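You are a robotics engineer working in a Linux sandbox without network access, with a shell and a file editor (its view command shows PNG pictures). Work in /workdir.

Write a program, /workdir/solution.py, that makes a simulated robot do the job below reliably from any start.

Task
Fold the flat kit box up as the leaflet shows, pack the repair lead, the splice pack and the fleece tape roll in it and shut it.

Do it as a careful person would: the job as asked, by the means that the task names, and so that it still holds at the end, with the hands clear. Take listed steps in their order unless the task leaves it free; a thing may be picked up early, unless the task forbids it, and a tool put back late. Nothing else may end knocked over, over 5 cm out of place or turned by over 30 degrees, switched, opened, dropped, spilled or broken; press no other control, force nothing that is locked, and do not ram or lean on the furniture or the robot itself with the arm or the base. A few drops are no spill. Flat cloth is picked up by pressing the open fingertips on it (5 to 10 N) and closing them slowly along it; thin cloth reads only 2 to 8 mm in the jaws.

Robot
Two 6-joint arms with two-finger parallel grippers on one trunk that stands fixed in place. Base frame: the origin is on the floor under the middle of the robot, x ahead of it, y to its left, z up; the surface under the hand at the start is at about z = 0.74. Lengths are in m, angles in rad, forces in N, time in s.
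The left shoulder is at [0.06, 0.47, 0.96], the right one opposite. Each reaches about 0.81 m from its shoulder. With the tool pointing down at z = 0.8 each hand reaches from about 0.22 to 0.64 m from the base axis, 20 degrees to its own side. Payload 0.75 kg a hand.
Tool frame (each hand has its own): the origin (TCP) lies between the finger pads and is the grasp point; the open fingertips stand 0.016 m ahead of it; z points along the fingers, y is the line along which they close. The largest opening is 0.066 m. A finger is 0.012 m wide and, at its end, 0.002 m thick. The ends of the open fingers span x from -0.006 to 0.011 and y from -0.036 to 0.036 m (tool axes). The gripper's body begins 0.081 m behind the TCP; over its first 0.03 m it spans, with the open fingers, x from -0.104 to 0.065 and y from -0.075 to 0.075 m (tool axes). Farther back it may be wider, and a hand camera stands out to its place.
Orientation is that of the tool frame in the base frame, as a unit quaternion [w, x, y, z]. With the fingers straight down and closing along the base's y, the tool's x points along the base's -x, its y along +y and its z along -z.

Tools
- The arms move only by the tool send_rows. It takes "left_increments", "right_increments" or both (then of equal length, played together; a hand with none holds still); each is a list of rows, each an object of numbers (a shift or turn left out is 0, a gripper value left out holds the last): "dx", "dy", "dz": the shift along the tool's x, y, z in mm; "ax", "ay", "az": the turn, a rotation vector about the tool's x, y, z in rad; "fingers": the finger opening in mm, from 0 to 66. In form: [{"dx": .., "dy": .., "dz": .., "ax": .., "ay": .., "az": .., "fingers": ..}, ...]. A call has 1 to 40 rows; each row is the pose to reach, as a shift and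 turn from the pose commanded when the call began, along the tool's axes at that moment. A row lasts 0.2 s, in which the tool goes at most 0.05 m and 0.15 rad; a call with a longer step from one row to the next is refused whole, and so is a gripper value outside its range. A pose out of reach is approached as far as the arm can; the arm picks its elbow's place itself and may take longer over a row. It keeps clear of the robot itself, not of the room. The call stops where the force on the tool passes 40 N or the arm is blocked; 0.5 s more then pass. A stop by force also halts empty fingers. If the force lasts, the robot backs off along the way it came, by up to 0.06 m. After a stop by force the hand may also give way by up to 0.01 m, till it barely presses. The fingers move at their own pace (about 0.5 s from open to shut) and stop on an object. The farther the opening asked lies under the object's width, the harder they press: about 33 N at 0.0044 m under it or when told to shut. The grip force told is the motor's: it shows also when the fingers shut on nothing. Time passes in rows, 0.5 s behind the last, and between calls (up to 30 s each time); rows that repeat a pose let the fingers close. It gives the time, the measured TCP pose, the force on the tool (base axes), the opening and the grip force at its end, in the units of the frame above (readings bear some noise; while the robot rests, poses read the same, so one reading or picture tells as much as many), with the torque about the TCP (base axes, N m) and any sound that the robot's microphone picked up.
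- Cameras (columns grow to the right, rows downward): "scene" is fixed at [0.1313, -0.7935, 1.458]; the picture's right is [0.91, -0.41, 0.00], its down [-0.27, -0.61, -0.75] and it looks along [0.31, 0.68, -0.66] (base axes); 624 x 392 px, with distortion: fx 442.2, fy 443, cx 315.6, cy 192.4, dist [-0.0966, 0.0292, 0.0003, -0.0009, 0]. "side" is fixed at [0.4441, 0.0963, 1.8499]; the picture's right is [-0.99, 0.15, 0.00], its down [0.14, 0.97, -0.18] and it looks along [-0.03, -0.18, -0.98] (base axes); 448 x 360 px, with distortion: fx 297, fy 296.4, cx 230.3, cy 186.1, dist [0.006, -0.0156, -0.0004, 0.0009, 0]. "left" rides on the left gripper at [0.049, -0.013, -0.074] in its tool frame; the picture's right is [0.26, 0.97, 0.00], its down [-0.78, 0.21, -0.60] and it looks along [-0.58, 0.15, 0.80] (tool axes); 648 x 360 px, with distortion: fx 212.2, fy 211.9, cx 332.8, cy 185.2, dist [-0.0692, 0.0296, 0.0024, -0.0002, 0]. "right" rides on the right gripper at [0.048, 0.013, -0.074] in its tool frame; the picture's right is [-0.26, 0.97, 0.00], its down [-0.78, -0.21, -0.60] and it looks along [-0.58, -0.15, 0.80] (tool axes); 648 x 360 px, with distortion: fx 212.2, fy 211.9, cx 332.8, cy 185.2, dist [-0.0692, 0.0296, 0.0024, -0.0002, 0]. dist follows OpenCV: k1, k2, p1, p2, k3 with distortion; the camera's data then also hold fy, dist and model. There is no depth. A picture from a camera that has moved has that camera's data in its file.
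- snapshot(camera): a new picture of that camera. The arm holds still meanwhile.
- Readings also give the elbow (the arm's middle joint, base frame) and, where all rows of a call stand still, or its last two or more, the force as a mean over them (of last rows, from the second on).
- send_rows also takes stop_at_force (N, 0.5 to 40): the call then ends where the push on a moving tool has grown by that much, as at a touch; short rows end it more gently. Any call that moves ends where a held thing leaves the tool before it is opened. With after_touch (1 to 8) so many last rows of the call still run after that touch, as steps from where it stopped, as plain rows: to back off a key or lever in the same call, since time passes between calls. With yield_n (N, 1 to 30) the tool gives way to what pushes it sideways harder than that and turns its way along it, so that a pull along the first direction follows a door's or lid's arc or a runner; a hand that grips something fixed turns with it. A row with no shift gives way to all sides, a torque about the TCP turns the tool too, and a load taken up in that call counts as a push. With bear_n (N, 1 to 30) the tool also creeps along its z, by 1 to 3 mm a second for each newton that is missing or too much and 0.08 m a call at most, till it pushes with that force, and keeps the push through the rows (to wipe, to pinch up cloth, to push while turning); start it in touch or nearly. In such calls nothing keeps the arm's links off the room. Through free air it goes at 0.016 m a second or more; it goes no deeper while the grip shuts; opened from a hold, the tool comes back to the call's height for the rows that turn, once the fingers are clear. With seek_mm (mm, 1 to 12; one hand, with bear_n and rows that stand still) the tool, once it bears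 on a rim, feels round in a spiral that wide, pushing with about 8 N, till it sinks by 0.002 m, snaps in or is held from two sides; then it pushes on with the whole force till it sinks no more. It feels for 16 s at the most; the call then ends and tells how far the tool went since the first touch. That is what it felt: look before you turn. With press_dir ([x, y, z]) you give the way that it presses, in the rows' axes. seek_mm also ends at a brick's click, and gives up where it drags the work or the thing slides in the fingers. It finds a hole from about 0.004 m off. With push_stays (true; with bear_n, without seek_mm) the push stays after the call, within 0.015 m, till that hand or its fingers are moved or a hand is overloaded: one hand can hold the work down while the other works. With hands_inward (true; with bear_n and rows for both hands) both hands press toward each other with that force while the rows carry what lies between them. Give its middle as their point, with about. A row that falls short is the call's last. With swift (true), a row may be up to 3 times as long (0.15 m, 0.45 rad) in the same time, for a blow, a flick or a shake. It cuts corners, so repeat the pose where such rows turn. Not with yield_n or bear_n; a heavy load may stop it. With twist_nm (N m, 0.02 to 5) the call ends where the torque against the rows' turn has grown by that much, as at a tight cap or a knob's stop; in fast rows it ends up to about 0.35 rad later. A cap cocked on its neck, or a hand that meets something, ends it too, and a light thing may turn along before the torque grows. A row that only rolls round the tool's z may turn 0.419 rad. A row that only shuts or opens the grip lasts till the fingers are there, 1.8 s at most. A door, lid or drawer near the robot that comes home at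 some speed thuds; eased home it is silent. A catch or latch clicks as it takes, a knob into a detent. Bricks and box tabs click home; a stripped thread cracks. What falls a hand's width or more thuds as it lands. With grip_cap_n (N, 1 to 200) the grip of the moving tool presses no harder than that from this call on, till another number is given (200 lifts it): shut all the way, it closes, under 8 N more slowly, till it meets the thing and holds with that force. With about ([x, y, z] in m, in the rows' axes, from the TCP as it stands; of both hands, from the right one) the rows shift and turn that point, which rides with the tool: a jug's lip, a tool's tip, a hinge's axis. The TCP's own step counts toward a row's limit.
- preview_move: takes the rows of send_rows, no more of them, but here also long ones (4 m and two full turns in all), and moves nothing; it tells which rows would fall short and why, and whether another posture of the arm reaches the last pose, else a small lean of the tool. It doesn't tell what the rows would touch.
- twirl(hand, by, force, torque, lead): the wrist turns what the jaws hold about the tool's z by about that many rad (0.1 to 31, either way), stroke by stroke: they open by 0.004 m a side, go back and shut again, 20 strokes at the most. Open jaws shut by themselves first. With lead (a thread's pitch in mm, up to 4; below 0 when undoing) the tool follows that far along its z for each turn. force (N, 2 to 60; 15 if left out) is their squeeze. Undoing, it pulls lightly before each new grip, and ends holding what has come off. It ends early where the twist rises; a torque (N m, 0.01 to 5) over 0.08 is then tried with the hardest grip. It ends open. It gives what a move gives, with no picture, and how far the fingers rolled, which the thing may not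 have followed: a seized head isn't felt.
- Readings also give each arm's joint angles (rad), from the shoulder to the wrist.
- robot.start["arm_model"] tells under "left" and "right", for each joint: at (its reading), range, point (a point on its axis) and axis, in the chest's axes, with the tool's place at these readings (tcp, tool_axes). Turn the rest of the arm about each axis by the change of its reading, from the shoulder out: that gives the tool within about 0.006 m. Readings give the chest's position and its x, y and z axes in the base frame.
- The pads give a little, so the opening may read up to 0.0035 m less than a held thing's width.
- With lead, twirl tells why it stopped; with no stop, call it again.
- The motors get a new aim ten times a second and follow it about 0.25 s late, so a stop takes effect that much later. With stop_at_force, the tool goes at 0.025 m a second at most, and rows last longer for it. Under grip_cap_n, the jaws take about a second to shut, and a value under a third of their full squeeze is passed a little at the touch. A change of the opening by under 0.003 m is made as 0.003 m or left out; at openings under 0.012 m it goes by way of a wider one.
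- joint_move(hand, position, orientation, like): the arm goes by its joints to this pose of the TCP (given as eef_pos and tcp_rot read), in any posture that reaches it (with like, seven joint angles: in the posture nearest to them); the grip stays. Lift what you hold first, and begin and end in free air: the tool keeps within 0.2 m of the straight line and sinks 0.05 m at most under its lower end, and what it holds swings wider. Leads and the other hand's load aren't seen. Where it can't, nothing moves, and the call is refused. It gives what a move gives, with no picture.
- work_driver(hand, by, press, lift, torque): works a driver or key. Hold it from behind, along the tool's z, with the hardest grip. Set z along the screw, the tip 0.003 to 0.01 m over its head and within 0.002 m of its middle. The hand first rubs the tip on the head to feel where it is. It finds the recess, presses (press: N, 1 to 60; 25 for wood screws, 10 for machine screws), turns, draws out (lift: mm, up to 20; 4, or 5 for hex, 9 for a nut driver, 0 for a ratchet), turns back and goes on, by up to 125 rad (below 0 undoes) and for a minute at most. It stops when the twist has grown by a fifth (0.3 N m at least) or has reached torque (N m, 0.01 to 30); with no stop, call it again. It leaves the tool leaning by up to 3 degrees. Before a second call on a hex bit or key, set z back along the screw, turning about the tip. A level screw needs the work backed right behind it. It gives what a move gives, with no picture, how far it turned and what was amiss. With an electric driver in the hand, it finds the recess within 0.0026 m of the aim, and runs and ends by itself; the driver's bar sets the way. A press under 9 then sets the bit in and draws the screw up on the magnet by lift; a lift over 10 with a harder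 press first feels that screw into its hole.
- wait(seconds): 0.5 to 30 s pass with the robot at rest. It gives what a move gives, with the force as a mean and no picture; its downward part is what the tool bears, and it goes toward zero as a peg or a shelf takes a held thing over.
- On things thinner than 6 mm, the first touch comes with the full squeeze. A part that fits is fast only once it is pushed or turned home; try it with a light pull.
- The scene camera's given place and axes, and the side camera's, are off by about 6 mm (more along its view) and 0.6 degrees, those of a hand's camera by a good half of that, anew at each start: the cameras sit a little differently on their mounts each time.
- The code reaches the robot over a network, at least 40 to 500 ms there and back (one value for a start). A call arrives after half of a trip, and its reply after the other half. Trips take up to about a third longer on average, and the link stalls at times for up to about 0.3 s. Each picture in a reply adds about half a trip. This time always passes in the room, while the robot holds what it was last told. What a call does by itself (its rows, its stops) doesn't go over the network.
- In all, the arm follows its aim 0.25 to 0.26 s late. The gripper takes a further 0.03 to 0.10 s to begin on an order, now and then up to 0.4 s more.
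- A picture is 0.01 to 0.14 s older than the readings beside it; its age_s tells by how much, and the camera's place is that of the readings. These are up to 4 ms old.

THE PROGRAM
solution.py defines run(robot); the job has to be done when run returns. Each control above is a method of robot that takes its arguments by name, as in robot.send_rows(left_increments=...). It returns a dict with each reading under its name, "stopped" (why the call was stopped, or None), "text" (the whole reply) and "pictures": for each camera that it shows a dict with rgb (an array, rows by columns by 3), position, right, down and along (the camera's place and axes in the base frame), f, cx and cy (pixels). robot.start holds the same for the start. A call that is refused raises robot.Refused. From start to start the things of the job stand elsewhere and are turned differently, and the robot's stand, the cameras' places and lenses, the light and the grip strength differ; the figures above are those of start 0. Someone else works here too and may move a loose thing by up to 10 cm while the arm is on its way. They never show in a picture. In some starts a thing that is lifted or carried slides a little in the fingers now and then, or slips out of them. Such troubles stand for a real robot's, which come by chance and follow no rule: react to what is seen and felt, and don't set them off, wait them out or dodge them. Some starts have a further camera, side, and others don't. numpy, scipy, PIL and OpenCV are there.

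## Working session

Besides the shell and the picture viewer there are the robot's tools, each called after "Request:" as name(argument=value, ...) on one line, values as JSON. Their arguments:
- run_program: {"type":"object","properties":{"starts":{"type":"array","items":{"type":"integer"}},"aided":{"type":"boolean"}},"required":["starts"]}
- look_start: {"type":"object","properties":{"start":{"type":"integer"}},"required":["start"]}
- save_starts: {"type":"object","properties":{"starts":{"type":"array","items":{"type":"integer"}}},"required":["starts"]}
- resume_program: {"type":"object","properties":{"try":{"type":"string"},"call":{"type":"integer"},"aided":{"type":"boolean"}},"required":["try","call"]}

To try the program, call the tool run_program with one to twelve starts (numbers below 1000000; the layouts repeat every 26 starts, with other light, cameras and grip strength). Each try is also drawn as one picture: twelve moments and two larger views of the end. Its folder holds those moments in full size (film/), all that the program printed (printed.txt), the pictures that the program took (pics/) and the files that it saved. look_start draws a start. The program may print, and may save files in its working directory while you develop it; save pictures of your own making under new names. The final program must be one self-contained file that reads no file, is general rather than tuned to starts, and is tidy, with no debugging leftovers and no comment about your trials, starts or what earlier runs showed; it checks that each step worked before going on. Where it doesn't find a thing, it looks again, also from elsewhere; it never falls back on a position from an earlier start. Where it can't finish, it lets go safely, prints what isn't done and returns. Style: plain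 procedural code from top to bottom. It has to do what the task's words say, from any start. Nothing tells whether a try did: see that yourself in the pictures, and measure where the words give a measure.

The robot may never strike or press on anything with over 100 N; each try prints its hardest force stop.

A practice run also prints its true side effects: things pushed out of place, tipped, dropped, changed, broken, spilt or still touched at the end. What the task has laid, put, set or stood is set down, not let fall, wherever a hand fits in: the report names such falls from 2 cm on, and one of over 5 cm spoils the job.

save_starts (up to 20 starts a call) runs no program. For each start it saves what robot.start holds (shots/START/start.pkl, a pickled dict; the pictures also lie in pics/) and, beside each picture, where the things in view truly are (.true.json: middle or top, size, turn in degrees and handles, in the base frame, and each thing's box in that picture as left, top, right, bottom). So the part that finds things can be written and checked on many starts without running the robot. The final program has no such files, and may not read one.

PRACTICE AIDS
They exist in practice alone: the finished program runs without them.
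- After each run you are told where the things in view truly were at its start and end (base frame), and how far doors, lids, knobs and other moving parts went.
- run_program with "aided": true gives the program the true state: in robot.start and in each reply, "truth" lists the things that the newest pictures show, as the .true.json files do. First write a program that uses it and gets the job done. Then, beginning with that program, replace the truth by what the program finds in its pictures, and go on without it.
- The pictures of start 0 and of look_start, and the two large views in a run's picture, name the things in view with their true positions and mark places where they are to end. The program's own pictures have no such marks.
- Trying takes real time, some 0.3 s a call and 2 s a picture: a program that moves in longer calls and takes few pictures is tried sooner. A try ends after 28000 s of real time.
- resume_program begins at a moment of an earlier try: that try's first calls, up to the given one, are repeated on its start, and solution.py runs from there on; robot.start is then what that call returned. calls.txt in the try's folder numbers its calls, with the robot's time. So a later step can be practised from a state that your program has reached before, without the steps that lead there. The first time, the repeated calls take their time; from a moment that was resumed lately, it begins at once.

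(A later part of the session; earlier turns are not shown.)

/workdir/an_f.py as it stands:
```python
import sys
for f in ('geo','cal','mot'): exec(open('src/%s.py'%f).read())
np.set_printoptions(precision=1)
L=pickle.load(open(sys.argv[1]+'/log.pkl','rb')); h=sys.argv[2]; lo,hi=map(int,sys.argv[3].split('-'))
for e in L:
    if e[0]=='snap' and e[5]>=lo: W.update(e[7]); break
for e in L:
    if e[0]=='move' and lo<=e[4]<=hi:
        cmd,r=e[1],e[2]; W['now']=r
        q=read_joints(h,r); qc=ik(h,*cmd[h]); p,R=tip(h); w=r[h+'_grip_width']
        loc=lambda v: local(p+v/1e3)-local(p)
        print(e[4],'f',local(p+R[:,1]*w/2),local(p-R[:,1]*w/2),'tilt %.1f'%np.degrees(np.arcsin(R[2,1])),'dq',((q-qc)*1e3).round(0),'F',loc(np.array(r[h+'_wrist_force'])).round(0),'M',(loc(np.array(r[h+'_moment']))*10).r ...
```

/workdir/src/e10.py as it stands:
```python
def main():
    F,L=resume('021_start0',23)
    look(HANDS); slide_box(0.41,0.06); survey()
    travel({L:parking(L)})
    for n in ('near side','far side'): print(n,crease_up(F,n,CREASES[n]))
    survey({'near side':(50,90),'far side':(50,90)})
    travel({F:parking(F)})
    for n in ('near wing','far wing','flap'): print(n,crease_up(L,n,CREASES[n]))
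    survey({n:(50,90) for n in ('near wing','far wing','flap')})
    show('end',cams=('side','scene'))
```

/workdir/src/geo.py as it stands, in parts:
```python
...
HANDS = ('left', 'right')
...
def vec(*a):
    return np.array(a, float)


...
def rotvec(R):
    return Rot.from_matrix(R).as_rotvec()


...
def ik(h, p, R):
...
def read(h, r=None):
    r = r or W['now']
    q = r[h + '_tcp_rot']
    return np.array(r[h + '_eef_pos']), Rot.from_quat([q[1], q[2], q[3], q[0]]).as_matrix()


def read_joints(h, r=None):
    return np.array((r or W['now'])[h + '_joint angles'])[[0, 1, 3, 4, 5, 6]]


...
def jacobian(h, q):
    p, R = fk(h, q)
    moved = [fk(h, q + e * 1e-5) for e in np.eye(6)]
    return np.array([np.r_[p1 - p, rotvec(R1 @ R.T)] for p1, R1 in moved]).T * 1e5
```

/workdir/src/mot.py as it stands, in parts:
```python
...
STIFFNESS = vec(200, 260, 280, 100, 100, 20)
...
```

```bash
cd /workdir; cat > an_r.py <<'E'
import sys,glob
for f in ('geo','cal','mot'): exec(open('src/%s.py'%f).read())
rows=[]
for run in sorted(glob.glob('runs/0[12]*')):
    try: L=pickle.load(open(run+'/log.pkl','rb'))
    except Exception as ex: continue
    M=[e for e in L if e[0]=='move' and len(e)>4]
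    for i,e in enumerate(M):
        for h in HANDS:
            if h not in e[1]: continue
            p,R=read(h,e[2]); c=e[1][h]
            d=np.linalg.norm(p-c[0])*1e3; a=np.linalg.norm(rotvec(R@c[1].T))
            if d>24 and not e[2]['stopped']:
                nxt=[]
                for f in M[i+1:i+5]:
                    nxt.append('%.0f'%(np.linalg.norm(read(h,f[2])[0]-f[1][h][0])*1e3)+'/%.0f'%f[2][h+'_wrist_force'][2])
                rows.append((d,run[5:8],e[4],h[0],'%.1f'%d,'%.3f'%a,'F%.0f'%np.linalg.norm(e[2][h+'_wrist_force']),'Fz%.0f'%e[2][h+'_wrist_force'][2],nxt))
rows.sort()
for r in rows[-45:]: print(*r[1:])
E
python3 an_r.py
```

```text
028 105 l 49.4 0.075 F24 Fz4 ['28/-5', '27/-5', '27/-6', '27/-5']
028 118 l 50.1 0.079 F9 Fz2 ['55/4', '54/5', '54/3', '52/2']
028 139 l 50.1 0.081 F11 Fz4 ['49/2', '52/3', '54/4', '54/4']
028 181 l 50.7 0.075 F19 Fz3 ['51/2', '51/2', '28/-5', '56/9']
028 183 l 50.7 0.081 F4 Fz2 ['28/-5', '56/9', '31/-8', '52/6']
021 304 l 50.9 0.231 F8 Fz4 ['43/6', '41/11', '40/13', '5/15']
021 280 l 50.9 0.582 F21 Fz17 ['32/15', '58/-7', '34/2', '26/4']
028 133 l 51.0 0.080 F24 Fz5 ['21/-8', '47/-2', '55/5', '50/4']
028 182 l 51.0 0.078 F11 Fz2 ['51/2', '28/-5', '56/9', '31/-8']
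028 128 l 51.4 0.082 F9 Fz4 ['47/2', '27/-5', '54/5', '30/-8']
028 147 l 51.6 0.082 F10 Fz3 ['28/-5', '55/6', '30/-8', '52/6']
028 169 l 51.6 0.084 F24 Fz6 ['22/-8', '48/-2', '55/4', '53/4']
028 178 l 51.7 0.080 F5 Fz4 ['53/4', '53/4', '51/3', '51/2']
028 151 l 51.8 0.080 F24 Fz6 ['22/-8', '47/-3', '54/4', '48/2']
028 123 l 52.1 0.087 F7 Fz2 ['46/3', '49/2', '54/4', '53/4']
028 141 l 52.2 0.082 F4 Fz3 ['54/4', '54/4', '49/3', '48/1']
028 187 l 52.2 0.083 F25 Fz6 ['22/-8', '28/-0', '24/-2', '23/1']
021 299 l 52.2 0.089 F18 Fz-6 ['35/2', '27/2', '58/4', '51/4']
028 127 l 52.5 0.084 F9 Fz4 ['51/4', '47/2', '27/-5', '54/5']
028 175 l 52.6 0.081 F9 Fz4 ['48/2', '49/1', '52/4', '53/4']
028 160 l 52.8 0.083 F7 Fz4 ['54/4', '53/4', '48/2', '48/2']
028 180 l 53.0 0.079 F7 Fz4 ['51/3', '51/2', '51/2', '28/-5']
028 114 l 53.0 0.084 F6 Fz4 ['49/2', '21/-9', '50/2', '55/4']
028 179 l 53.1 0.078 F6 Fz4 ['53/4', '51/3', '51/2', '51/2']
028 162 l 53.5 0.085 F5 Fz4 ['48/2', '48/2', '48/3', '26/-4']
028 126 l 53.5 0.084 F4 Fz4 ['53/4', '51/4', '47/2', '27/-5']
028 143 l 53.8 0.081 F8 Fz4 ['49/3', '48/1', '48/2', '52/3']
028 142 l 53.9 0.081 F9 Fz4 ['54/4', '49/3', '48/1', '48/2']
028 121 l 53.9 0.083 F8 Fz5 ['54/3', '52/2', '46/3', '49/2']
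028 156 l 53.9 0.084 F9 Fz4 ['48/2', '47/2', '49/2', '53/4']
028 161 l 53.9 0.085 F6 Fz4 ['53/4', '48/2', '48/2', '48/3']
028 122 l 54.0 0.092 F4 Fz3 ['52/2', '46/3', '49/2', '54/4']
028 131 l 54.1 0.087 F7 Fz5 ['30/-8', '51/5', '21/-8', '47/-2']
021 129 r 54.3 0.117 F33 Fz29 ['22/13', '22/13', '21/11', '21/12']
028 167 l 54.8 0.087 F6 Fz6 ['30/-9', '52/6', '22/-8', '48/-2']
028 138 l 54.8 0.081 F8 Fz5 ['50/4', '49/2', '52/3', '54/4']
028 120 l 54.9 0.081 F8 Fz4 ['54/5', '54/3', '52/2', '46/3']
028 149 l 55.0 0.087 F7 Fz6 ['30/-8', '52/6', '22/-8', '47/-3']
028 174 l 55.3 0.081 F8 Fz4 ['53/4', '48/2', '49/1', '52/4']
021 310 l 55.5 0.480 F27 Fz14 ['46/10', '44/-7', '28/-3']
028 185 l 55.6 0.087 F15 Fz9 ['31/-8', '52/6', '22/-8', '28/-0']
021 284 l 58.1 0.097 F10 Fz-7 ['34/2', '26/4', '59/5', '48/4']
021 303 l 58.4 0.258 F12 Fz4 ['51/4', '43/6', '41/11', '40/13']
021 288 l 58.5 0.256 F12 Fz5 ['48/4', '45/7', '43/11', '41/12']
025 25 r 140.2 1.748 F5 Fz5 ['8/8', '31/-7', '29/-9', '5/6']
```

```bash
cd /workdir; cat > an_r.py <<'E'
import sys,glob
for f in ('geo','cal','mot'): exec(open('src/%s.py'%f).read())
np.set_printoptions(precision=0)
for run in sorted(glob.glob('runs/02*')):
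    try: L=pickle.load(open(run+'/log.pkl','rb'))
    except Exception as ex: continue
    M=[e for e in L if e[0]=='move' and len(e)>4]
    for h in HANDS:
        prev=None
        for i,e in enumerate(M):
            if h not in e[1] or e[2]['stopped']: prev=None; continue
            r=e[2]; q=read_joints(h,r); qc=ik(h,*e[1][h])
            tau=jacobian(h,q).T@np.r_[r[h+'_wrist_force'],r[h+'_moment']]
            res=((q-qc)-tau/STIFFNESS*vec(1,1,1,1,1,1))
            p,R=read(h,r); d=np.linalg.norm(p-e[1][h][0])*1e3; a=np.linalg.norm(rotvec(R@e[1][h][1].T))
            F=np.array(r[h+'_wrist_force'])
            if prev is not None and np.abs(res-prev[0])[:3].max()>0.018:
                print(run[5:8],h[0],e[4],'res',prev[0]*1e3,'->',res*1e3,'prev d %.1f a %.3f F%.0f'%prev[1:4],prev[4])
            prev=(res,d,a,np.linalg.norm(F),F)
E
python3 an_r.py | head -60
```

```text
020 l 4 res [ 3. 28.  4. -4. 40.  6.] -> [ -8. -19. -16.  -2. -44.   8.] prev d 6.4 a 0.021 F17 [ 12. -12.   1.]
020 l 18 res [ -2.  -7. -16.  -7.  -3.  -2.] -> [  3.  18. -10. -13.   4.  10.] prev d 7.2 a 0.006 F8 [-3.  6.  4.]
020 l 20 res [ -3.  31.   5. -13.  38.   3.] -> [ -4.  19. -18. -10.  14.   4.] prev d 12.7 a 0.020 F21 [  8. -17.  -8.]
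020 l 21 res [ -4.  19. -18. -10.  14.   4.] -> [ -1.   8.   2. -10.  11.   3.] prev d 13.7 a 0.037 F5 [-0.  2. -5.]
020 l 23 res [  1.   2.   5. -11.  12.   7.] -> [ -3. -14. -13.  -9. -22.   3.] prev d 30.9 a 0.066 F21 [ 5. -6. 20.]
020 l 27 res [ -3. -12. -17.  -5. -27.   3.] -> [  1.  32.  -3. -10.  57.   2.] prev d 24.9 a 0.053 F21 [-6. 12. 16.]
020 l 30 res [ 0. 21. -2.  2.  4. -1.] -> [-3.  1. -8. -9. 22.  2.] prev d 18.3 a 0.033 F8 [ 1. -0. -8.]
020 l 34 res [  3. -14. -18.  -8. -23.  -0.] -> [  2.   6.  -2. -10.  28.  11.] prev d 4.3 a 0.012 F17 [-8. 14.  4.]
020 l 35 res [  2.   6.  -2. -10.  28.  11.] -> [ -0. -16.  -8. -17. -24.  18.] prev d 30.9 a 0.058 F22 [ 6. -9. 19.]
020 l 40 res [ -3. -10. -10. -11. -18.   2.] -> [ 3. 27.  6. -7. 41.  1.] prev d 24.0 a 0.054 F17 [-4.  6. 15.]
020 l 43 res [ -2.  20. -11.   0.  -2.  -1.] -> [-2.  1.  2. -4. 12. -3.] prev d 18.7 a 0.035 F9 [-2.  3. -8.]
020 l 44 res [-2.  1.  2. -4. 12. -3.] -> [ -3. -10. -29. -10. -24.   3.] prev d 9.7 a 0.017 F8 [ 3. -4.  5.]
020 l 45 res [ -3. -10. -29. -10. -24.   3.] -> [ -2.  10.  -2. -14.  14.   6.] prev d 8.4 a 0.007 F24 [-10.  20.  10.]
020 l 48 res [ -3.  11.   4. -11.  23.   0.] -> [  1. -15.  -2. -15. -22.   4.] prev d 28.5 a 0.045 F29 [ 3.  0. 29.]
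020 l 52 res [ -5. -13. -20.  -4. -29.   3.] -> [-2. 28. -0. -8. 38.  3.] prev d 25.2 a 0.043 F29 [-12.  18.  20.]
020 l 55 res [ -3.  24. -12.  -3.  -3.  -3.] -> [  0.   4.  -2. -10.  18.   2.] prev d 20.4 a 0.035 F8 [-2.  4. -7.]
020 l 56 res [  0.   4.  -2. -10.  18.   2.] -> [ 0. 38.  3. -9. 42.  9.] prev d 9.7 a 0.015 F8 [ 3. -6.  4.]
020 l 58 res [  5.  40.   4. -13.  52.   6.] -> [ 1.  4. -6. -9.  8.  2.] prev d 14.4 a 0.031 F22 [ 10. -18.  -6.]
020 l 59 res [ 1.  4. -6. -9.  8.  2.] -> [ -5.  13.  13. -10.  26.   4.] prev d 9.5 a 0.014 F7 [ 0. -1.  7.]
020 l 60 res [ -5.  13.  13. -10.  26.   4.] -> [ -1. -19.  -3. -15. -30.  13.] prev d 31.1 a 0.060 F27 [  6. -12.  24.]
020 l 65 res [ -4. -14. -13. -11. -32.   8.] -> [-0. 27.  3. -9. 49. -4.] prev d 24.0 a 0.042 F28 [-12.  16.  20.]
020 l 68 res [-1. 20. -9. -2. -6.  4.] -> [ -3.  -1. -11.  -5.  15.  -5.] prev d 19.9 a 0.036 F9 [-2.  4. -8.]
020 l 70 res [ -1.   6.  -5. -12.  14.   3.] -> [ -2.  -8. -27. -13. -15.   3.] prev d 9.2 a 0.012 F8 [ 1. -1.  8.]
020 l 71 res [ -2.  -8. -27. -13. -15.   3.] -> [ -2.  37.   2. -13.  46.   1.] prev d 5.1 a 0.013 F17 [-8. 15.  5.]
020 l 73 res [-2. 29.  7. -7. 28.  1.] -> [ -3.  -9. -11.  -8. -21.   1.] prev d 14.4 a 0.020 F18 [  8. -13.  -9.]
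020 l 79 res [ -2. -19. -22. -12. -33.   7.] -> [ 2. 28.  3. -9. 43. -1.] prev d 22.8 a 0.033 F31 [-15.  19.  19.]
020 l 86 res [  0.   7.  10. -16.  16.  15.] -> [  3. -13. -13. -13. -33.  15.] prev d 29.5 a 0.057 F24 [ 5. -7. 22.]
020 l 97 res [ -8. -16. -14.  -4. -44.   1.] -> [  6.  36. -13.  -6.  55.   6.] prev d 22.7 a 0.037 F30 [-14.  18.  19.]
020 r 16 res [-4. -7. -1. 11.  4. -8.] -> [-2. 17.  8.  4. 15. -5.] prev d 8.0 a 0.019 F5 [2. 2. 4.]
021 l 4 res [ 1. 26. -1. -3. 43.  6.] -> [-10. -21. -13.   1. -47.   5.] prev d 5.7 a 0.017 F17 [ 12. -12.   0.]
021 l 185 res [ 3. 19. -7. -1. 18.  5.] -> [ 8. 45. -1. -2. 46.  8.] prev d 2.7 a 0.004 F7 [ 4. -2.  5.]
021 l 189 res [ 5. 43.  6. -9. 39. 14.] -> [ 3. 12. -6. -0. -3.  3.] prev d 18.7 a 0.042 F18 [ 14. -10.  -7.]
021 l 192 res [  4.   2.  -9.  -3. -27.   7.] -> [ 6. 23. 11. -4. 23.  8.] prev d 6.9 a 0.018 F19 [-14.   9.   9.]
021 l 193 res [ 6. 23. 11. -4. 23.  8.] -> [  2.  -2. -12.   1. -26.   1.] prev d 28.7 a 0.052 F35 [ 7. -7. 34.]
021 l 199 res [  8.  -2. -17.   3. -46.  -1.] -> [  7.  33.   8. -11.  39.  18.] prev d 20.5 a 0.022 F40 [-18.  21.  28.]
021 l 201 res [  7.  33.   8. -11.  39.  18.] -> [  1.  10. -14.   3. -18.   7.] prev d 7.8 a 0.020 F21 [ 16. -11.   6.]
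021 l 205 res [  6.  -2. -17.  -3. -41.   2.] -> [  5.  36.   5. -12.  36.   8.] prev d 16.1 a 0.016 F35 [-17.  20.  22.]
021 l 207 res [  5.  36.   5. -12.  36.   8.] -> [ -1.  -2. -14.  -1. -28.   9.] prev d 3.6 a 0.010 F16 [12. -8.  6.]
021 l 210 res [  3.  -3. -13.  -5. -44.  -1.] -> [  4.  40.   3. -11.  43.  17.] prev d 18.3 a 0.021 F35 [-17.  19.  24.]
021 l 215 res [ 5. 34. -7. -0. -1.  5.] -> [ 2. 11.  2. -1. 14.  1.] prev d 24.4 a 0.051 F8 [-3.  2. -7.]
021 l 218 res [ -2.   1. -16.  -0. -26.  -0.] -> [ 1. 52.  3. -4. 45. -1.] prev d 5.9 a 0.018 F17 [-8. 14.  5.]
021 l 220 res [-2. 50.  7. -9. 39.  4.] -> [ -0.   5. -18.  -5. -12.   1.] prev d 20.6 a 0.038 F20 [ 10. -17.  -7.]
021 l 221 res [ -0.   5. -18.  -5. -12.   1.] -> [-1. 24. 11.  2. 26. -7.] prev d 1.1 a 0.004 F11 [-5.  9.  5.]
021 l 222 res [-1. 24. 11.  2. 26. -7.] -> [  5.  -1.  -9.  -5. -27.  12.] prev d 22.0 a 0.042 F27 [  6. -11.  23.]
021 l 228 res [  2.   9.  -7.  -6. -21.   8.] -> [-0. 44.  0.  4. 50. -4.] prev d 13.9 a 0.012 F23 [-9.  9. 19.]
021 l 232 res [ 1. 39. -8. -5. -1.  8.] -> [ 2. 18. -4. -2. 15. -2.] prev d 26.2 a 0.052 F7 [-2.  2. -6.]
021 l 233 res [ 2. 18. -4. -2. 15. -2.] -> [ 2. 42. -8. -8. 22.  4.] prev d 2.0 a 0.004 F6 [ 2. -4.  4.]
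021 l 237 res [-1. 43. -3. -2. 28.  2.] -> [ 5. 18.  1. -5. 11.  5.] prev d 19.9 a 0.038 F13 [  5. -10.  -7.]
021 l 239 res [ 0. 26.  7. -4. 25.  3.] -> [  4.   0. -13. -14. -28.  19.] prev d 21.9 a 0.043 F26 [  8. -11.  22.]
021 l 245 res [ -1.   0. -11.  -3. -44.   9.] -> [-1. 42.  4.  6. 43. -9.] prev d 15.9 a 0.018 F32 [-17.  17.  21.]
021 l 248 res [ 1. 37.  6.  0. 34. -5.] -> [  2.   1. -17.  -6. -16.   3.] prev d 5.2 a 0.013 F18 [  9. -15.   4.]
021 l 251 res [ -0.   2. -13.  -1. -40.   9.] -> [-0. 39.  3.  6. 40. -8.] prev d 16.6 a 0.020 F32 [-17.  16.  21.]
021 l 253 res [-0. 39.  3.  6. 40. -8.] -> [  4.   6.  -8.  -4. -11.   4.] prev d 5.5 a 0.008 F18 [  9. -15.   3.]
021 l 256 res [  7.  20. -15.  -3.  -5.   9.] -> [ 1. 43.  0.  3. 49. -0.] prev d 18.8 a 0.012 F24 [-5.  4. 23.]
021 l 258 res [ 1. 43.  0.  3. 49. -0.] -> [  7.   6.  -1.  -2. -15.   8.] prev d 5.5 a 0.008 F20 [ 11. -16.   3.]
021 l 266 res [  4.  12.   9. -10. -10.   7.] -> [  4. -84. 162.   0. -76. -20.] prev d 18.9 a 0.035 F9 [-1.  2. -8.]
021 l 268 res [  4. -84. 162.   0. -76. -20.] -> [ -11. -129.  239.    2. -102.  -39.] prev d 10.5 a 0.021 F5 [ 3. -2.  4.]
021 l 269 res [ -11. -129.  239.    2. -102.  -39.] -> [ -17. -154.  202.   -2. -125.  -18.] prev d 16.6 a 0.016 F5 [ 1. -1.  5.]
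021 l 270 res [ -17. -154.  202.   -2. -125.  -18.] -> [  -2. -174.  239.    6. -100.  -43.] prev d 20.0 a 0.013 F31 [-25.  18.   2.]
021 l 271 res [  -2. -174.  239.    6. -100.  -43.] -> [  -6. -184.  295.    7. -123.  -48.] prev d 48.5 a 0.081 F9 [ 7. -4.  5.]Traceback (most recent call last):
  File "/workdir/an_r.py", line 18, in <module>
    print(run[5:8],h[0],e[4],'res',prev[0]*1e3,'->',res*1e3,'prev d %.1f a %.3f F%.0f'%prev[1:4],prev[4])
    ~~~~~^^^^^^^^^^^^^^^^^^^^^^^^^^^^^^^^^^^^^^^^^^^^^^^^^^^^^^^^^^^^^^^^^^^^^^^^^^^^^^^^^^^^^^^^^^^^^^^^
BrokenPipeError: [Errno 32] Broken pipe
```

```bash
cd /workdir; cat > an_r.py <<'E'
import sys,glob
for f in ('geo','cal','mot'): exec(open('src/%s.py'%f).read())
np.set_printoptions(precision=0)
out=[]
for run in sorted(glob.glob('runs/02*')):
    try: L=pickle.load(open(run+'/log.pkl','rb'))
    except Exception as ex: continue
    M=[e for e in L if e[0]=='move' and len(e)>4]
    for h in HANDS:
        S=[]
        for i,e in enumerate(M):
            if h not in e[1]: continue
            r=e[2]; q=read_joints(h,r); qc=ik(h,*e[1][h])
            tau=jacobian(h,q).T@np.r_[r[h+'_wrist_force'],r[h+'_moment']]
            res=((q-qc)-tau/STIFFNESS)
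            p,R=read(h,r); d=np.linalg.norm(p-e[1][h][0])*1e3
            F=np.array(r[h+'_wrist_force'])
            S.append((e[4],d,F,res[1]*1e3,bool(r['stopped']),(p-e[1][h][0])*1e3))
        for i,s in enumerate(S[:-3]):
            if s[2][2]>15 and not s[4] and s[3]>-30 and (s[1]>28 or np.linalg.norm(s[2])>34):
                out.append((s[1],'%s %s %d d%.1f F%.0f'%(run[5:8],h[0],s[0],s[1],np.linalg.norm(s[2])),s[5],s[2],[int(t[3]) for t in S[i:i+5]]))
out.sort(key=lambda o:o[0])
for o in out[-40:]: print(*o[1:])
E
python3 an_r.py
```

```text
028 l 54 d24.1 F35 [ 1. -7. 23.] [-17.  16.  26.] [-21, 15, 6, 17, -16]
023 l 38 d25.0 F35 [ 2. -8. 24.] [-18.  20.  23.] [-12, 22, 19, 1, 3]
023 l 56 d25.6 F38 [ 2. -7. 25.] [-18.  20.  26.] [-15, 22, 2, 21, -13]
028 r 307 d27.1 F36 [ 6. 10. 24.] [-18.  -6.  30.] [-11, 33, 4, 15, 35]
020 l 47 d28.5 F29 [10. -5. 26.] [ 3.  0. 29.] [10, -15, -14, -13, 28]
021 l 192 d28.7 F35 [ 10. -12.  24.] [ 7. -7. 34.] [23, -1, -2, 1, 7]
020 l 85 d29.5 F24 [  9. -12.  25.] [ 5. -7. 22.] [7, -12, -13, -2, -13]
028 r 336 d29.7 F32 [14.  6. 25.] [-3. -5. 31.] [-2, -2, 0, 1, 37]
028 l 53 d30.5 F25 [ 11. -16.  23.] [  3. -10.  23.] [3, -21, 15, 6, 17]
028 r 292 d30.6 F35 [ 8. 11. 27.] [-16.  -5.  30.] [-10, 40, 9, 16, 34]
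020 l 34 d30.9 F22 [ 10. -14.  26.] [ 6. -9. 19.] [6, -16, -4, 1, -9]
020 l 22 d30.9 F21 [ 11. -14.  26.] [ 5. -6. 20.] [1, -13, -9, -11, 32]
020 l 59 d31.1 F27 [ 10. -13.  26.] [  6. -12.  24.] [13, -18, -15, -11, -13]
023 l 49 d31.2 F26 [ 11. -15.  25.] [  6. -10.  24.] [6, -15, -11, -17, -15]
028 l 42 d31.3 F26 [ 12. -17.  24.] [ 3. -8. 25.] [1, -14, 17, 17, -2]
023 l 33 d31.8 F26 [  9. -17.  25.] [  5. -14.  21.] [10, -14, -10, 9, -12]
028 r 305 d32.7 F29 [17.  7. 27.] [ 1. -0. 28.] [6, 14, -11, 33, 4]
028 r 345 d34.9 F33 [15.  8. 31.] [-5. -3. 32.] [-14, -18, -15, -18, 20]
028 r 290 d35.8 F36 [18.  7. 30.] [ 9.  2. 34.] [17, 16, -10, 40, 9]
028 l 89 d38.3 F37 [  8. -10.  36.] [-23.  13.  26.] [-25, 15, 1, -3, -21]
026 r 133 d39.1 F25 [16. 14. 33.] [ 2.  0. 25.] [-5, -4, -4, -4]
026 r 127 d39.2 F24 [16. 14. 33.] [ 2. -0. 24.] [-7, -5, -5, -4, -4]
026 r 129 d39.2 F25 [16. 14. 33.] [ 2.  0. 24.] [-5, -5, -4, -4, -4]
026 r 120 d39.3 F29 [16. 15. 33.] [ 9.  4. 27.] [5, 2, -1, -7, -5]
026 r 121 d39.3 F28 [16. 15. 33.] [ 8.  4. 26.] [2, -1, -7, -5, -5]
026 r 119 d39.3 F29 [16. 14. 33.] [ 9.  4. 27.] [4, 5, 2, -1, -7]
026 r 123 d39.3 F27 [16. 15. 33.] [ 7.  4. 25.] [-1, -7, -5, -5, -4]
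027 r 127 d40.2 F24 [17. 14. 34.] [ 3.  1. 24.] [-4, -3, -4, -6]
027 r 119 d40.3 F29 [17. 14. 34.] [ 9.  6. 26.] [5, 3, -7, -8, -4]
027 r 120 d40.3 F28 [17. 14. 34.] [10.  6. 25.] [3, -7, -8, -4, -3]
027 r 121 d40.3 F24 [17. 14. 34.] [ 1.  0. 24.] [-7, -8, -4, -3, -4]
027 r 123 d40.3 F23 [17. 14. 34.] [ 1.  1. 23.] [-8, -4, -3, -4, -6]
028 l 86 d41.7 F30 [ 16. -11.  37.] [ 18. -10.  23.] [13, -2, 9, -25, 15]
021 r 170 d42.3 F25 [19. 10. 36.] [-13.  -3.  21.] [-26, 12, 18, 20, -10]
028 l 103 d42.8 F38 [ 10. -12.  40.] [-21.  14.  29.] [-28, -49, -92, -32, -30]
028 l 101 d43.8 F32 [ 16. -10.  40.] [-16.  11.  25.] [-26, 9, -28, -49, -92]
021 l 295 d44.9 F16 [-30.  12. -31.] [ 1. -3. 15.] [284, -154, 77, -143, -137]
021 r 154 d46.7 F25 [22.  4. 41.] [ 2. -0. 25.] [-17, 15, 18, 16, 15]
021 l 280 d50.9 F21 [-24.  32. -32.] [-9. 10. 17.] [284, -153, 77, -144, -137]
021 r 129 d54.3 F33 [23. 16. 46.] [-15.  -3.  29.] [-23, 22, 24, 18, 26]
```

```bash
cd /workdir; ls -l --time-style=full-iso runs/028_start0 runs/027_start0 src/e10.py | cut -c30-; ls runs; python3 - <<'E'
import cv2
im=cv2.imread('/workdir/start0/pics/000_scene.png'); print(im.shape)
E
ls v | head -50
```

```text
 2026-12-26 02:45:05.838169915 +0000 src/e10.py



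833 1970-01-01 00:00:00.000000000 +0000 calls.txt
096 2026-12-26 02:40:04.438158899 +0000 film
367 1970-01-01 00:00:00.000000000 +0000 film.png
137 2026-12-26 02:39:53.870479565 +0000 log.pkl
096 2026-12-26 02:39:53.854902926 +0000 pics
180 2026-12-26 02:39:53.866158512 +0000 printed.txt
713 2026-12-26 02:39:16.526513261 +0000 solution.py



8917 1970-01-01 00:00:00.000000000 +0000 calls.txt
4096 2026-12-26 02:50:47.622182406 +0000 film
2283 1970-01-01 00:00:00.000000000 +0000 film.png
0454 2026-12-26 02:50:37.066182021 +0000 log.pkl
4096 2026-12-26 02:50:36.999150451 +0000 pics
3199 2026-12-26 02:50:37.014182019 +0000 printed.txt
8696 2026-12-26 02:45:11.699648521 +0000 solution.py
003_start0
004_start0
004_start5
004_start6
005_start0
006_start0
007_start0
008_start0
009_start0
010_start0
011_start0
012_start0
013_start0
014_start0
015_start0
016_start0
017_start0
018_start0
019_start0
020_start0
021_start0
022_start0
023_start0
024_start0
025_start0
026_start0
027_start0
028_start0
(392, 624, 3)
D.pkl
a.jpg
a.png
b.png
hand.npy
mos.png
scene0.jpg
scene1.jpg
side0.jpg
side1.jpg
```

```bash
cd /workdir; python3 an_f.py runs/028_start0 right 277-331 | cut -c1-170; python3 an_f.py runs/028_start0 left 34-44 | cut -c1-170; python3 an_t.py runs/028_start0 195,278,294,322 'far wing'
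```

```text
277 f [ 90.3 293.6  75.6] [156.1 293.4  71. ] tilt 4.0 dq [ 1.  7. -0.  5.  3. -6.] F [-16.   7.   2.] M [ 0.  3. -0.] w66.0 g0 
279 f [ 90.5 293.6   6.6] [156.4 293.8   2.6] tilt 3.5 dq [ -4.   5. -17.   2.  17. -11.] F [3. 0. 4.] M [-2. -2.  1.] w66.0 g0 
280 f [ 90.2 292.5   5.1] [155.7 293.3   1.1] tilt 3.5 dq [ -4.  42. -18.   2.  16.  -4.] F [14. -5. -3.] M [-0. -1.  0.] w65.7 g0 
281 f [ 89.5 291.3   5.2] [155.4 292.1   1. ] tilt 3.7 dq [ -1.  52. -19.   8.  15.  -0.] F [12. -5. -8.] M [-0.  1.  0.] w66.0 g0 
282 f [ 92.  292.5   9.2] [157.9 292.7   5.8] tilt 3.0 dq [  2.  50. -20.   8.  15.  -0.] F [12. -6. -7.] M [ 2.  1. -1.] w66.0 g0 
283 f [ 92.  292.5   9.2] [157.9 292.7   5.8] tilt 3.0 dq [  5.  52. -21.   2.  15.   1.] F [10. -4. -7.] M [ 1.  2. -1.] w66.0 g0 
284 f [ 92.  294.9   5. ] [157.6 295.3   1.4] tilt 3.1 dq [  1.  -3. -15.   6.  18.  -5.] F [-7.  3. 11.] M [-1. -0.  0.] w65.7 g0 
285 f [ 93.3 294.4   4.5] [158.  295.8   1. ] tilt 3.2 dq [-11.  -4.  -6.   9.  22.  -1.] F [-21.  12.  13.] M [ 1.  6. -2.] w64.8 g0 
286 f [ 94.9 294.3   4.5] [159.3 295.5   1.4] tilt 2.7 dq [-12.  -5.  -8.   4.  21.   9.] F [-9.  7. 15.] M [-1. -1. -3.] w64.5 g0 
287 f [ 94.2 293.9   4.2] [158.9 295.1   1.1] tilt 2.7 dq [-12.  -6. -22.  -2.  21.  20.] F [ 3.  2. 18.] M [-3.  4. -3.] w64.8 g0 
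288 f [ 94.9 294.7   4.6] [159.6 295.8   1.7] tilt 2.6 dq [-14.  -9. -20.  -7.  18.  28.] F [ 5.  2. 17.] M [-3.  3. -4.] w64.8 g0 
289 f [ 91.5 286.8   3.7] [137.3 286.8   1.4] tilt 2.9 dq [ -4.  49. -24.   5.  15.  -6.] F [16. -7. -7.] M [-1. -3.  1.] w45.9 g0 
290 f [ 91.1 287.5   3.6] [136.9 287.5   1.5] tilt 2.6 dq [ -4. -49. -29.   5.  10.  -4.] F [ 9. -2. 34.] M [-2. -9. -1.] w45.9 g0 
291 f [ 91.6 290.3   4.5] [115.6 290.6  20.9] tilt -34.3 dq [ -9.   2. -29.  66.  -8. -63.] F [10. -5.  3.] M [ 2. -1.  1.] w29.1 g0 
292 f [ 88.6 289.6   3.4] [138.8 288.3   1.6] tilt 2.0 dq [ 11. -52.  -8.  11.  11.  -9.] F [-16.   5.  30.] M [-0. -3.  1.] w50.2 g3 
293 f [ 96.9 292.2 110.8] [146.2 292.2 109.5] tilt 1.5 dq [ -1.  52. -13.  10.   8.  -9.] F [-0. -0. -6.] M [1. 2. 0.] w49.3 g0 
295 f [ 92.3 296.5  78.3] [157.9 296.8  74.6] tilt 3.2 dq [ -1.   6. -16.   3.  15.  -1.] F [-4.  2.  3.] M [-2. -3.  1.] w65.7 g0 
297 f [ 81.1 293.5   5.4] [146.3 295.2   1.1] tilt 3.8 dq [ -5.   2. -17.   5.  15.  -7.] F [2. 0. 8.] M [-1. -1.  0.] w65.4 g0 
298 f [ 84.2 296.9  11.7] [149.7 299.1   7.7] tilt 3.5 dq [ 2. 49. -8.  6. 11. -3.] F [-2.  0. -7.] M [ 2.  3. -0.] w65.7 g0 
299 f [ 87.9 296.7   4.9] [153.1 298.7   1.7] tilt 2.8 dq [ -0.  -1. -14.   8.  17.  -4.] F [-5.  2. 10.] M [-2. -0.  0.] w65.4 g0 
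300 f [ 87.7 296.9   4.3] [152.7 299.1   1.3] tilt 2.7 dq [-14.  -1. -21.   5.  16.  -1.] F [10. -0. 12.] M [-1.  2. -2.] w65.1 g0 
301 f [ 87.7 297.2   4. ] [153.  299.1   1. ] tilt 2.6 dq [-15.  -1. -23.  -1.  13.  23.] F [ 9.  0. 11.] M [-0.  6. -4.] w65.4 g0 
302 f [ 87.3 297.9   4.1] [152.9 299.4   1. ] tilt 2.7 dq [-15.  -2. -25.  -6.   8.  17.] F [10.  1. 12.] M [-0.  8. -4.] w65.7 g0 
303 f [ 87.  298.4   4.6] [152.9 300.    1.5] tilt 2.7 dq [-18.  -4. -25.  -8.   8.  -8.] F [ 7.  2. 12.] M [-2.  8.  0.] w66.0 g1 
304 f [ 79.6 290.4   3.8] [127.5 291.7   1. ] tilt 3.3 dq [ -6.  44. -17.   6.  11.  -7.] F [16. -7. -5.] M [-1. -3.  1.] w48.0 g1 
305 f [ 80.6 290.5   3.9] [125.8 291.9   1.3] tilt 3.3 dq [ -6. -45. -29.   9.  14.  -2.] F [ 1.  0. 28.] M [-2.  1. -1.] w45.3 g0 
306 f [ 83.  293.5   4.4] [107.3 294.4  21.1] tilt -34.4 dq [-11.  -1. -26.  40.  -3. -40.] F [11. -4.  4.] M [ 2. -1. -0.] w29.5 g0 
307 f [ 81.3 292.1   3.7] [131.2 292.4   2.1] tilt 1.9 dq [ 11. -49.  -5.  13.  12.  -8.] F [-18.   6.  30.] M [-0. -4.  1.] w49.9 g4 
308 f [ 89.8 295.5 109.9] [138.5 296.9 108.9] tilt 1.1 dq [ -2.  47.  -4.  10.   1. -12.] F [ 0. -1. -8.] M [ 2.  2. -0.] w48.7 g0 
310 f [ 81.9 299.9  78. ] [147.5 301.6  73.7] tilt 3.7 dq [-1.  9. -9.  2. 13. -1.] F [-13.   5.   2.] M [-2. -3. -0.] w65.7 g0 
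312 f [ 69.4 296.1   6.5] [134.9 298.1   1.7] tilt 4.2 dq [ -4.   6. -21.   2.  20.  -5.] F [ 2. -0.  5.] M [-2. -2.  1.] w65.7 g0 
313 f [ 76.7 299.6  10.3] [142.3 302.6   7. ] tilt 2.9 dq [ 2. 49. -7.  7. 13. -4.] F [ 0.  0. -8.] M [ 1. -1.  0.] w65.7 g0 
314 f [ 77.8 301.1   3.9] [143.4 304.1   0.7] tilt 2.8 dq [ 0.  4. -8.  6. 13.  0.] F [-6.  1.  6.] M [-1. -3. -0.] w65.7 g0 
315 f [ 73.9 299.8   4.2] [121.2 301.6   1.4] tilt 3.3 dq [ -4.  47. -21.   6.  18.  -8.] F [15. -6. -6.] M [-2. -3.  1.] w47.4 g0 
316 f [ 73.6 300.1   4.3] [120.9 302.1   1.7] tilt 3.1 dq [ -4. -37. -29.   7.  16.  -1.] F [ 3.  1. 27.] M [-2. -0. -1.] w47.4 g0 
317 f [ 77.6 302.    4.5] [102.4 303.4  21.5] tilt -34.5 dq [-14. -15. -28.  42.  -3. -43.] F [ 8. -2.  9.] M [ 2. -1.  0.] w30.1 g0 
318 f [ 75.1 301.    3.2] [125.  301.8   2. ] tilt 1.4 dq [  5. -41.  -3.   4.   8.  -5.] F [-16.   5.  26.] M [ 0. -2.  1.] w49.9 g3 
319 f [ 80.6 300.8 109.7] [129.6 302.6 108.9] tilt 0.9 dq [ 0. 45.  0.  5. -0. -9.] F [-1. -0. -6.] M [ 2.  2. -0.] w49.0 g0 
321 f [ 75.  303.6  80.9] [140.6 306.   76.9] tilt 3.5 dq [-0.  6. -2.  7. 11. -2.] F [-13.   5.   2.] M [-2. -3.  0.] w65.7 g0 
323 f [ 68.5 302.1   9.3] [134.  305.5   5. ] tilt 3.7 dq [ -6.   9. -24.   6.  20. -12.] F [ 4. -1.  4.] M [-2. -3.  1.] w65.7 g0 
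324 f [ 67.7 301.8   8.4] [133.1 305.4   4.4] tilt 3.5 dq [ -3.  52. -19.  10.  18. -11.] F [ 5. -2. -7.] M [ 2.  3. -0.] w65.7 g0 
325 f [ 71.7 301.4  10.6] [137.2 305.4   7.6] tilt 2.6 dq [ 2. 47. -4. 10.  9. -6.] F [ 0. -2. -7.] M [-1. -3.  0.] w65.7 g0 
326 f [ 72.3 302.5   4.2] [137.8 306.4   1.1] tilt 2.7 dq [ 2.  6. -7.  6. 10.  3.] F [-8.  3.  5.] M [-1. -3. -0.] w65.7 g0 
327 f [ 71.8 303.    4.3] [137.3 305.6   1. ] tilt 2.9 dq [  2.   6. -22.   3.  11.   3.] F [-1.  0.  5.] M [0. 6. 0.] w65.7 g1 
328 f [ 68.9 303.5   3.3] [115.5 306.2   0.3] tilt 3.6 dq [ -5.  50. -25.   6.  21.  -8.] F [15. -6. -7.] M [-2. -3.  1.] w46.8 g0 
329 f [ 69.1 303.8   3.7] [115.7 306.6   1.2] tilt 3.1 dq [ -5. -32. -30.   6.  15.  -3.] F [ 4. -1. 24.] M [-2.  0.  0.] w46.8 g0 
330 f [ 71.4 304.9   5.1] [101.2 307.   25.8] tilt -34.7 dq [-16. -30. -27.  38.  -5. -42.] F [ 7.  0. 16.] M [ 3. -5. -0.] w36.3 g17 
331 f [ 68.8 303.3   3. ] [119.3 305.4   1.5] tilt 1.6 dq [  5. -36.  -4.   9.  13.  -8.] F [-17.   6.  26.] M [-1. -3.  2.] w50.5 g4 
34 f [-97.5 -51.9  83. ] [-163.3  -52.    78.8] tilt 3.6 dq [ -6. -11.   5.  -4.   0.  -6.] F [ -7. -14.   1.] M [-3.  1.  0.] w66.0 g0 
36 f [-95.3 -52.9  11.5] [-161.2  -53.2    7.4] tilt 3.5 dq [  2. -15. -10.  -3.   7.   0.] F [2. 3. 4.] M [ 2. -2.  1.] w66.0 g0 
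37 f [-94.5 -51.1   9.9] [-160.4  -50.7    6.2] tilt 3.2 dq [ -0. -10.   3. -10.   5.   8.] F [ -7. -13.   4.] M [-2.  2. -0.] w66.0 g0 
38 f [-95.1 -51.8  11.2] [-161.   -51.9    7.6] tilt 3.1 dq [ -1.  28. -12. -13.  -1.   9.] F [ 8. 12. -8.] M [-3.  1.  1.] w66.0 g0 
39 f [-96.4 -53.4   3. ] [-162.3  -53.7   -0.5] tilt 3.1 dq [ -1. -14.  -4. -12.   2.   3.] F [-1. -2.  5.] M [-1.  0.  0.] w66.0 g0 
40 f [-96.1 -52.6   3.5] [-162.   -52.5    0.1] tilt 2.9 dq [ -1. -14.   5. -14.   2.   7.] F [ -6. -10.   5.] M [ 1.  0. -1.] w66.0 g0 
41 f [-97.4 -50.    3.5] [-151.   -50.     0.8] tilt 2.9 dq [  2. -13.   4.  -9.   0.  11.] F [-10. -12.   4.] M [-2.  2. -0.] w53.6 g0 
42 f [-97.2 -50.3   3.1] [-150.7  -50.5    0.3] tilt 3.0 dq [  2. -46. -25. -12.  -1.   9.] F [ 3.  8. 25.] M [0. 7. 0.] w53.6 g0 
43 f [-102.8  -49.3    3.3] [-132.2  -49.3   24.5] tilt -35.9 dq [ -2. -41.  -6.  11.  10.   5.] F [-11. -13.  22.] M [1. 6. 1.] w36.3 g0 
44 f [-101.5  -51.9    3.1] [-158.8  -52.1    2.1] tilt 1.0 dq [ -3.  -4. -27.  -5.  11.   2.] F [ 9. 14.  5.] M [ 2.  2. -0.] w57.3 g1 
195 0.78 [4.8] far wing 1/0 [8.97 2.31] 183.2/-177 0.3s
278 0.56 [5.7] far wing 2/0 [9.6  3.28] 180.8/-179 0.3s
294 0.53 [5.8] far wing -1/0 [10.24  2.85] 178.9/179 0.3s
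322 0.56 [5.7] far wing 2/2 [10.94  3.26] 177.1/177 0.3s
```

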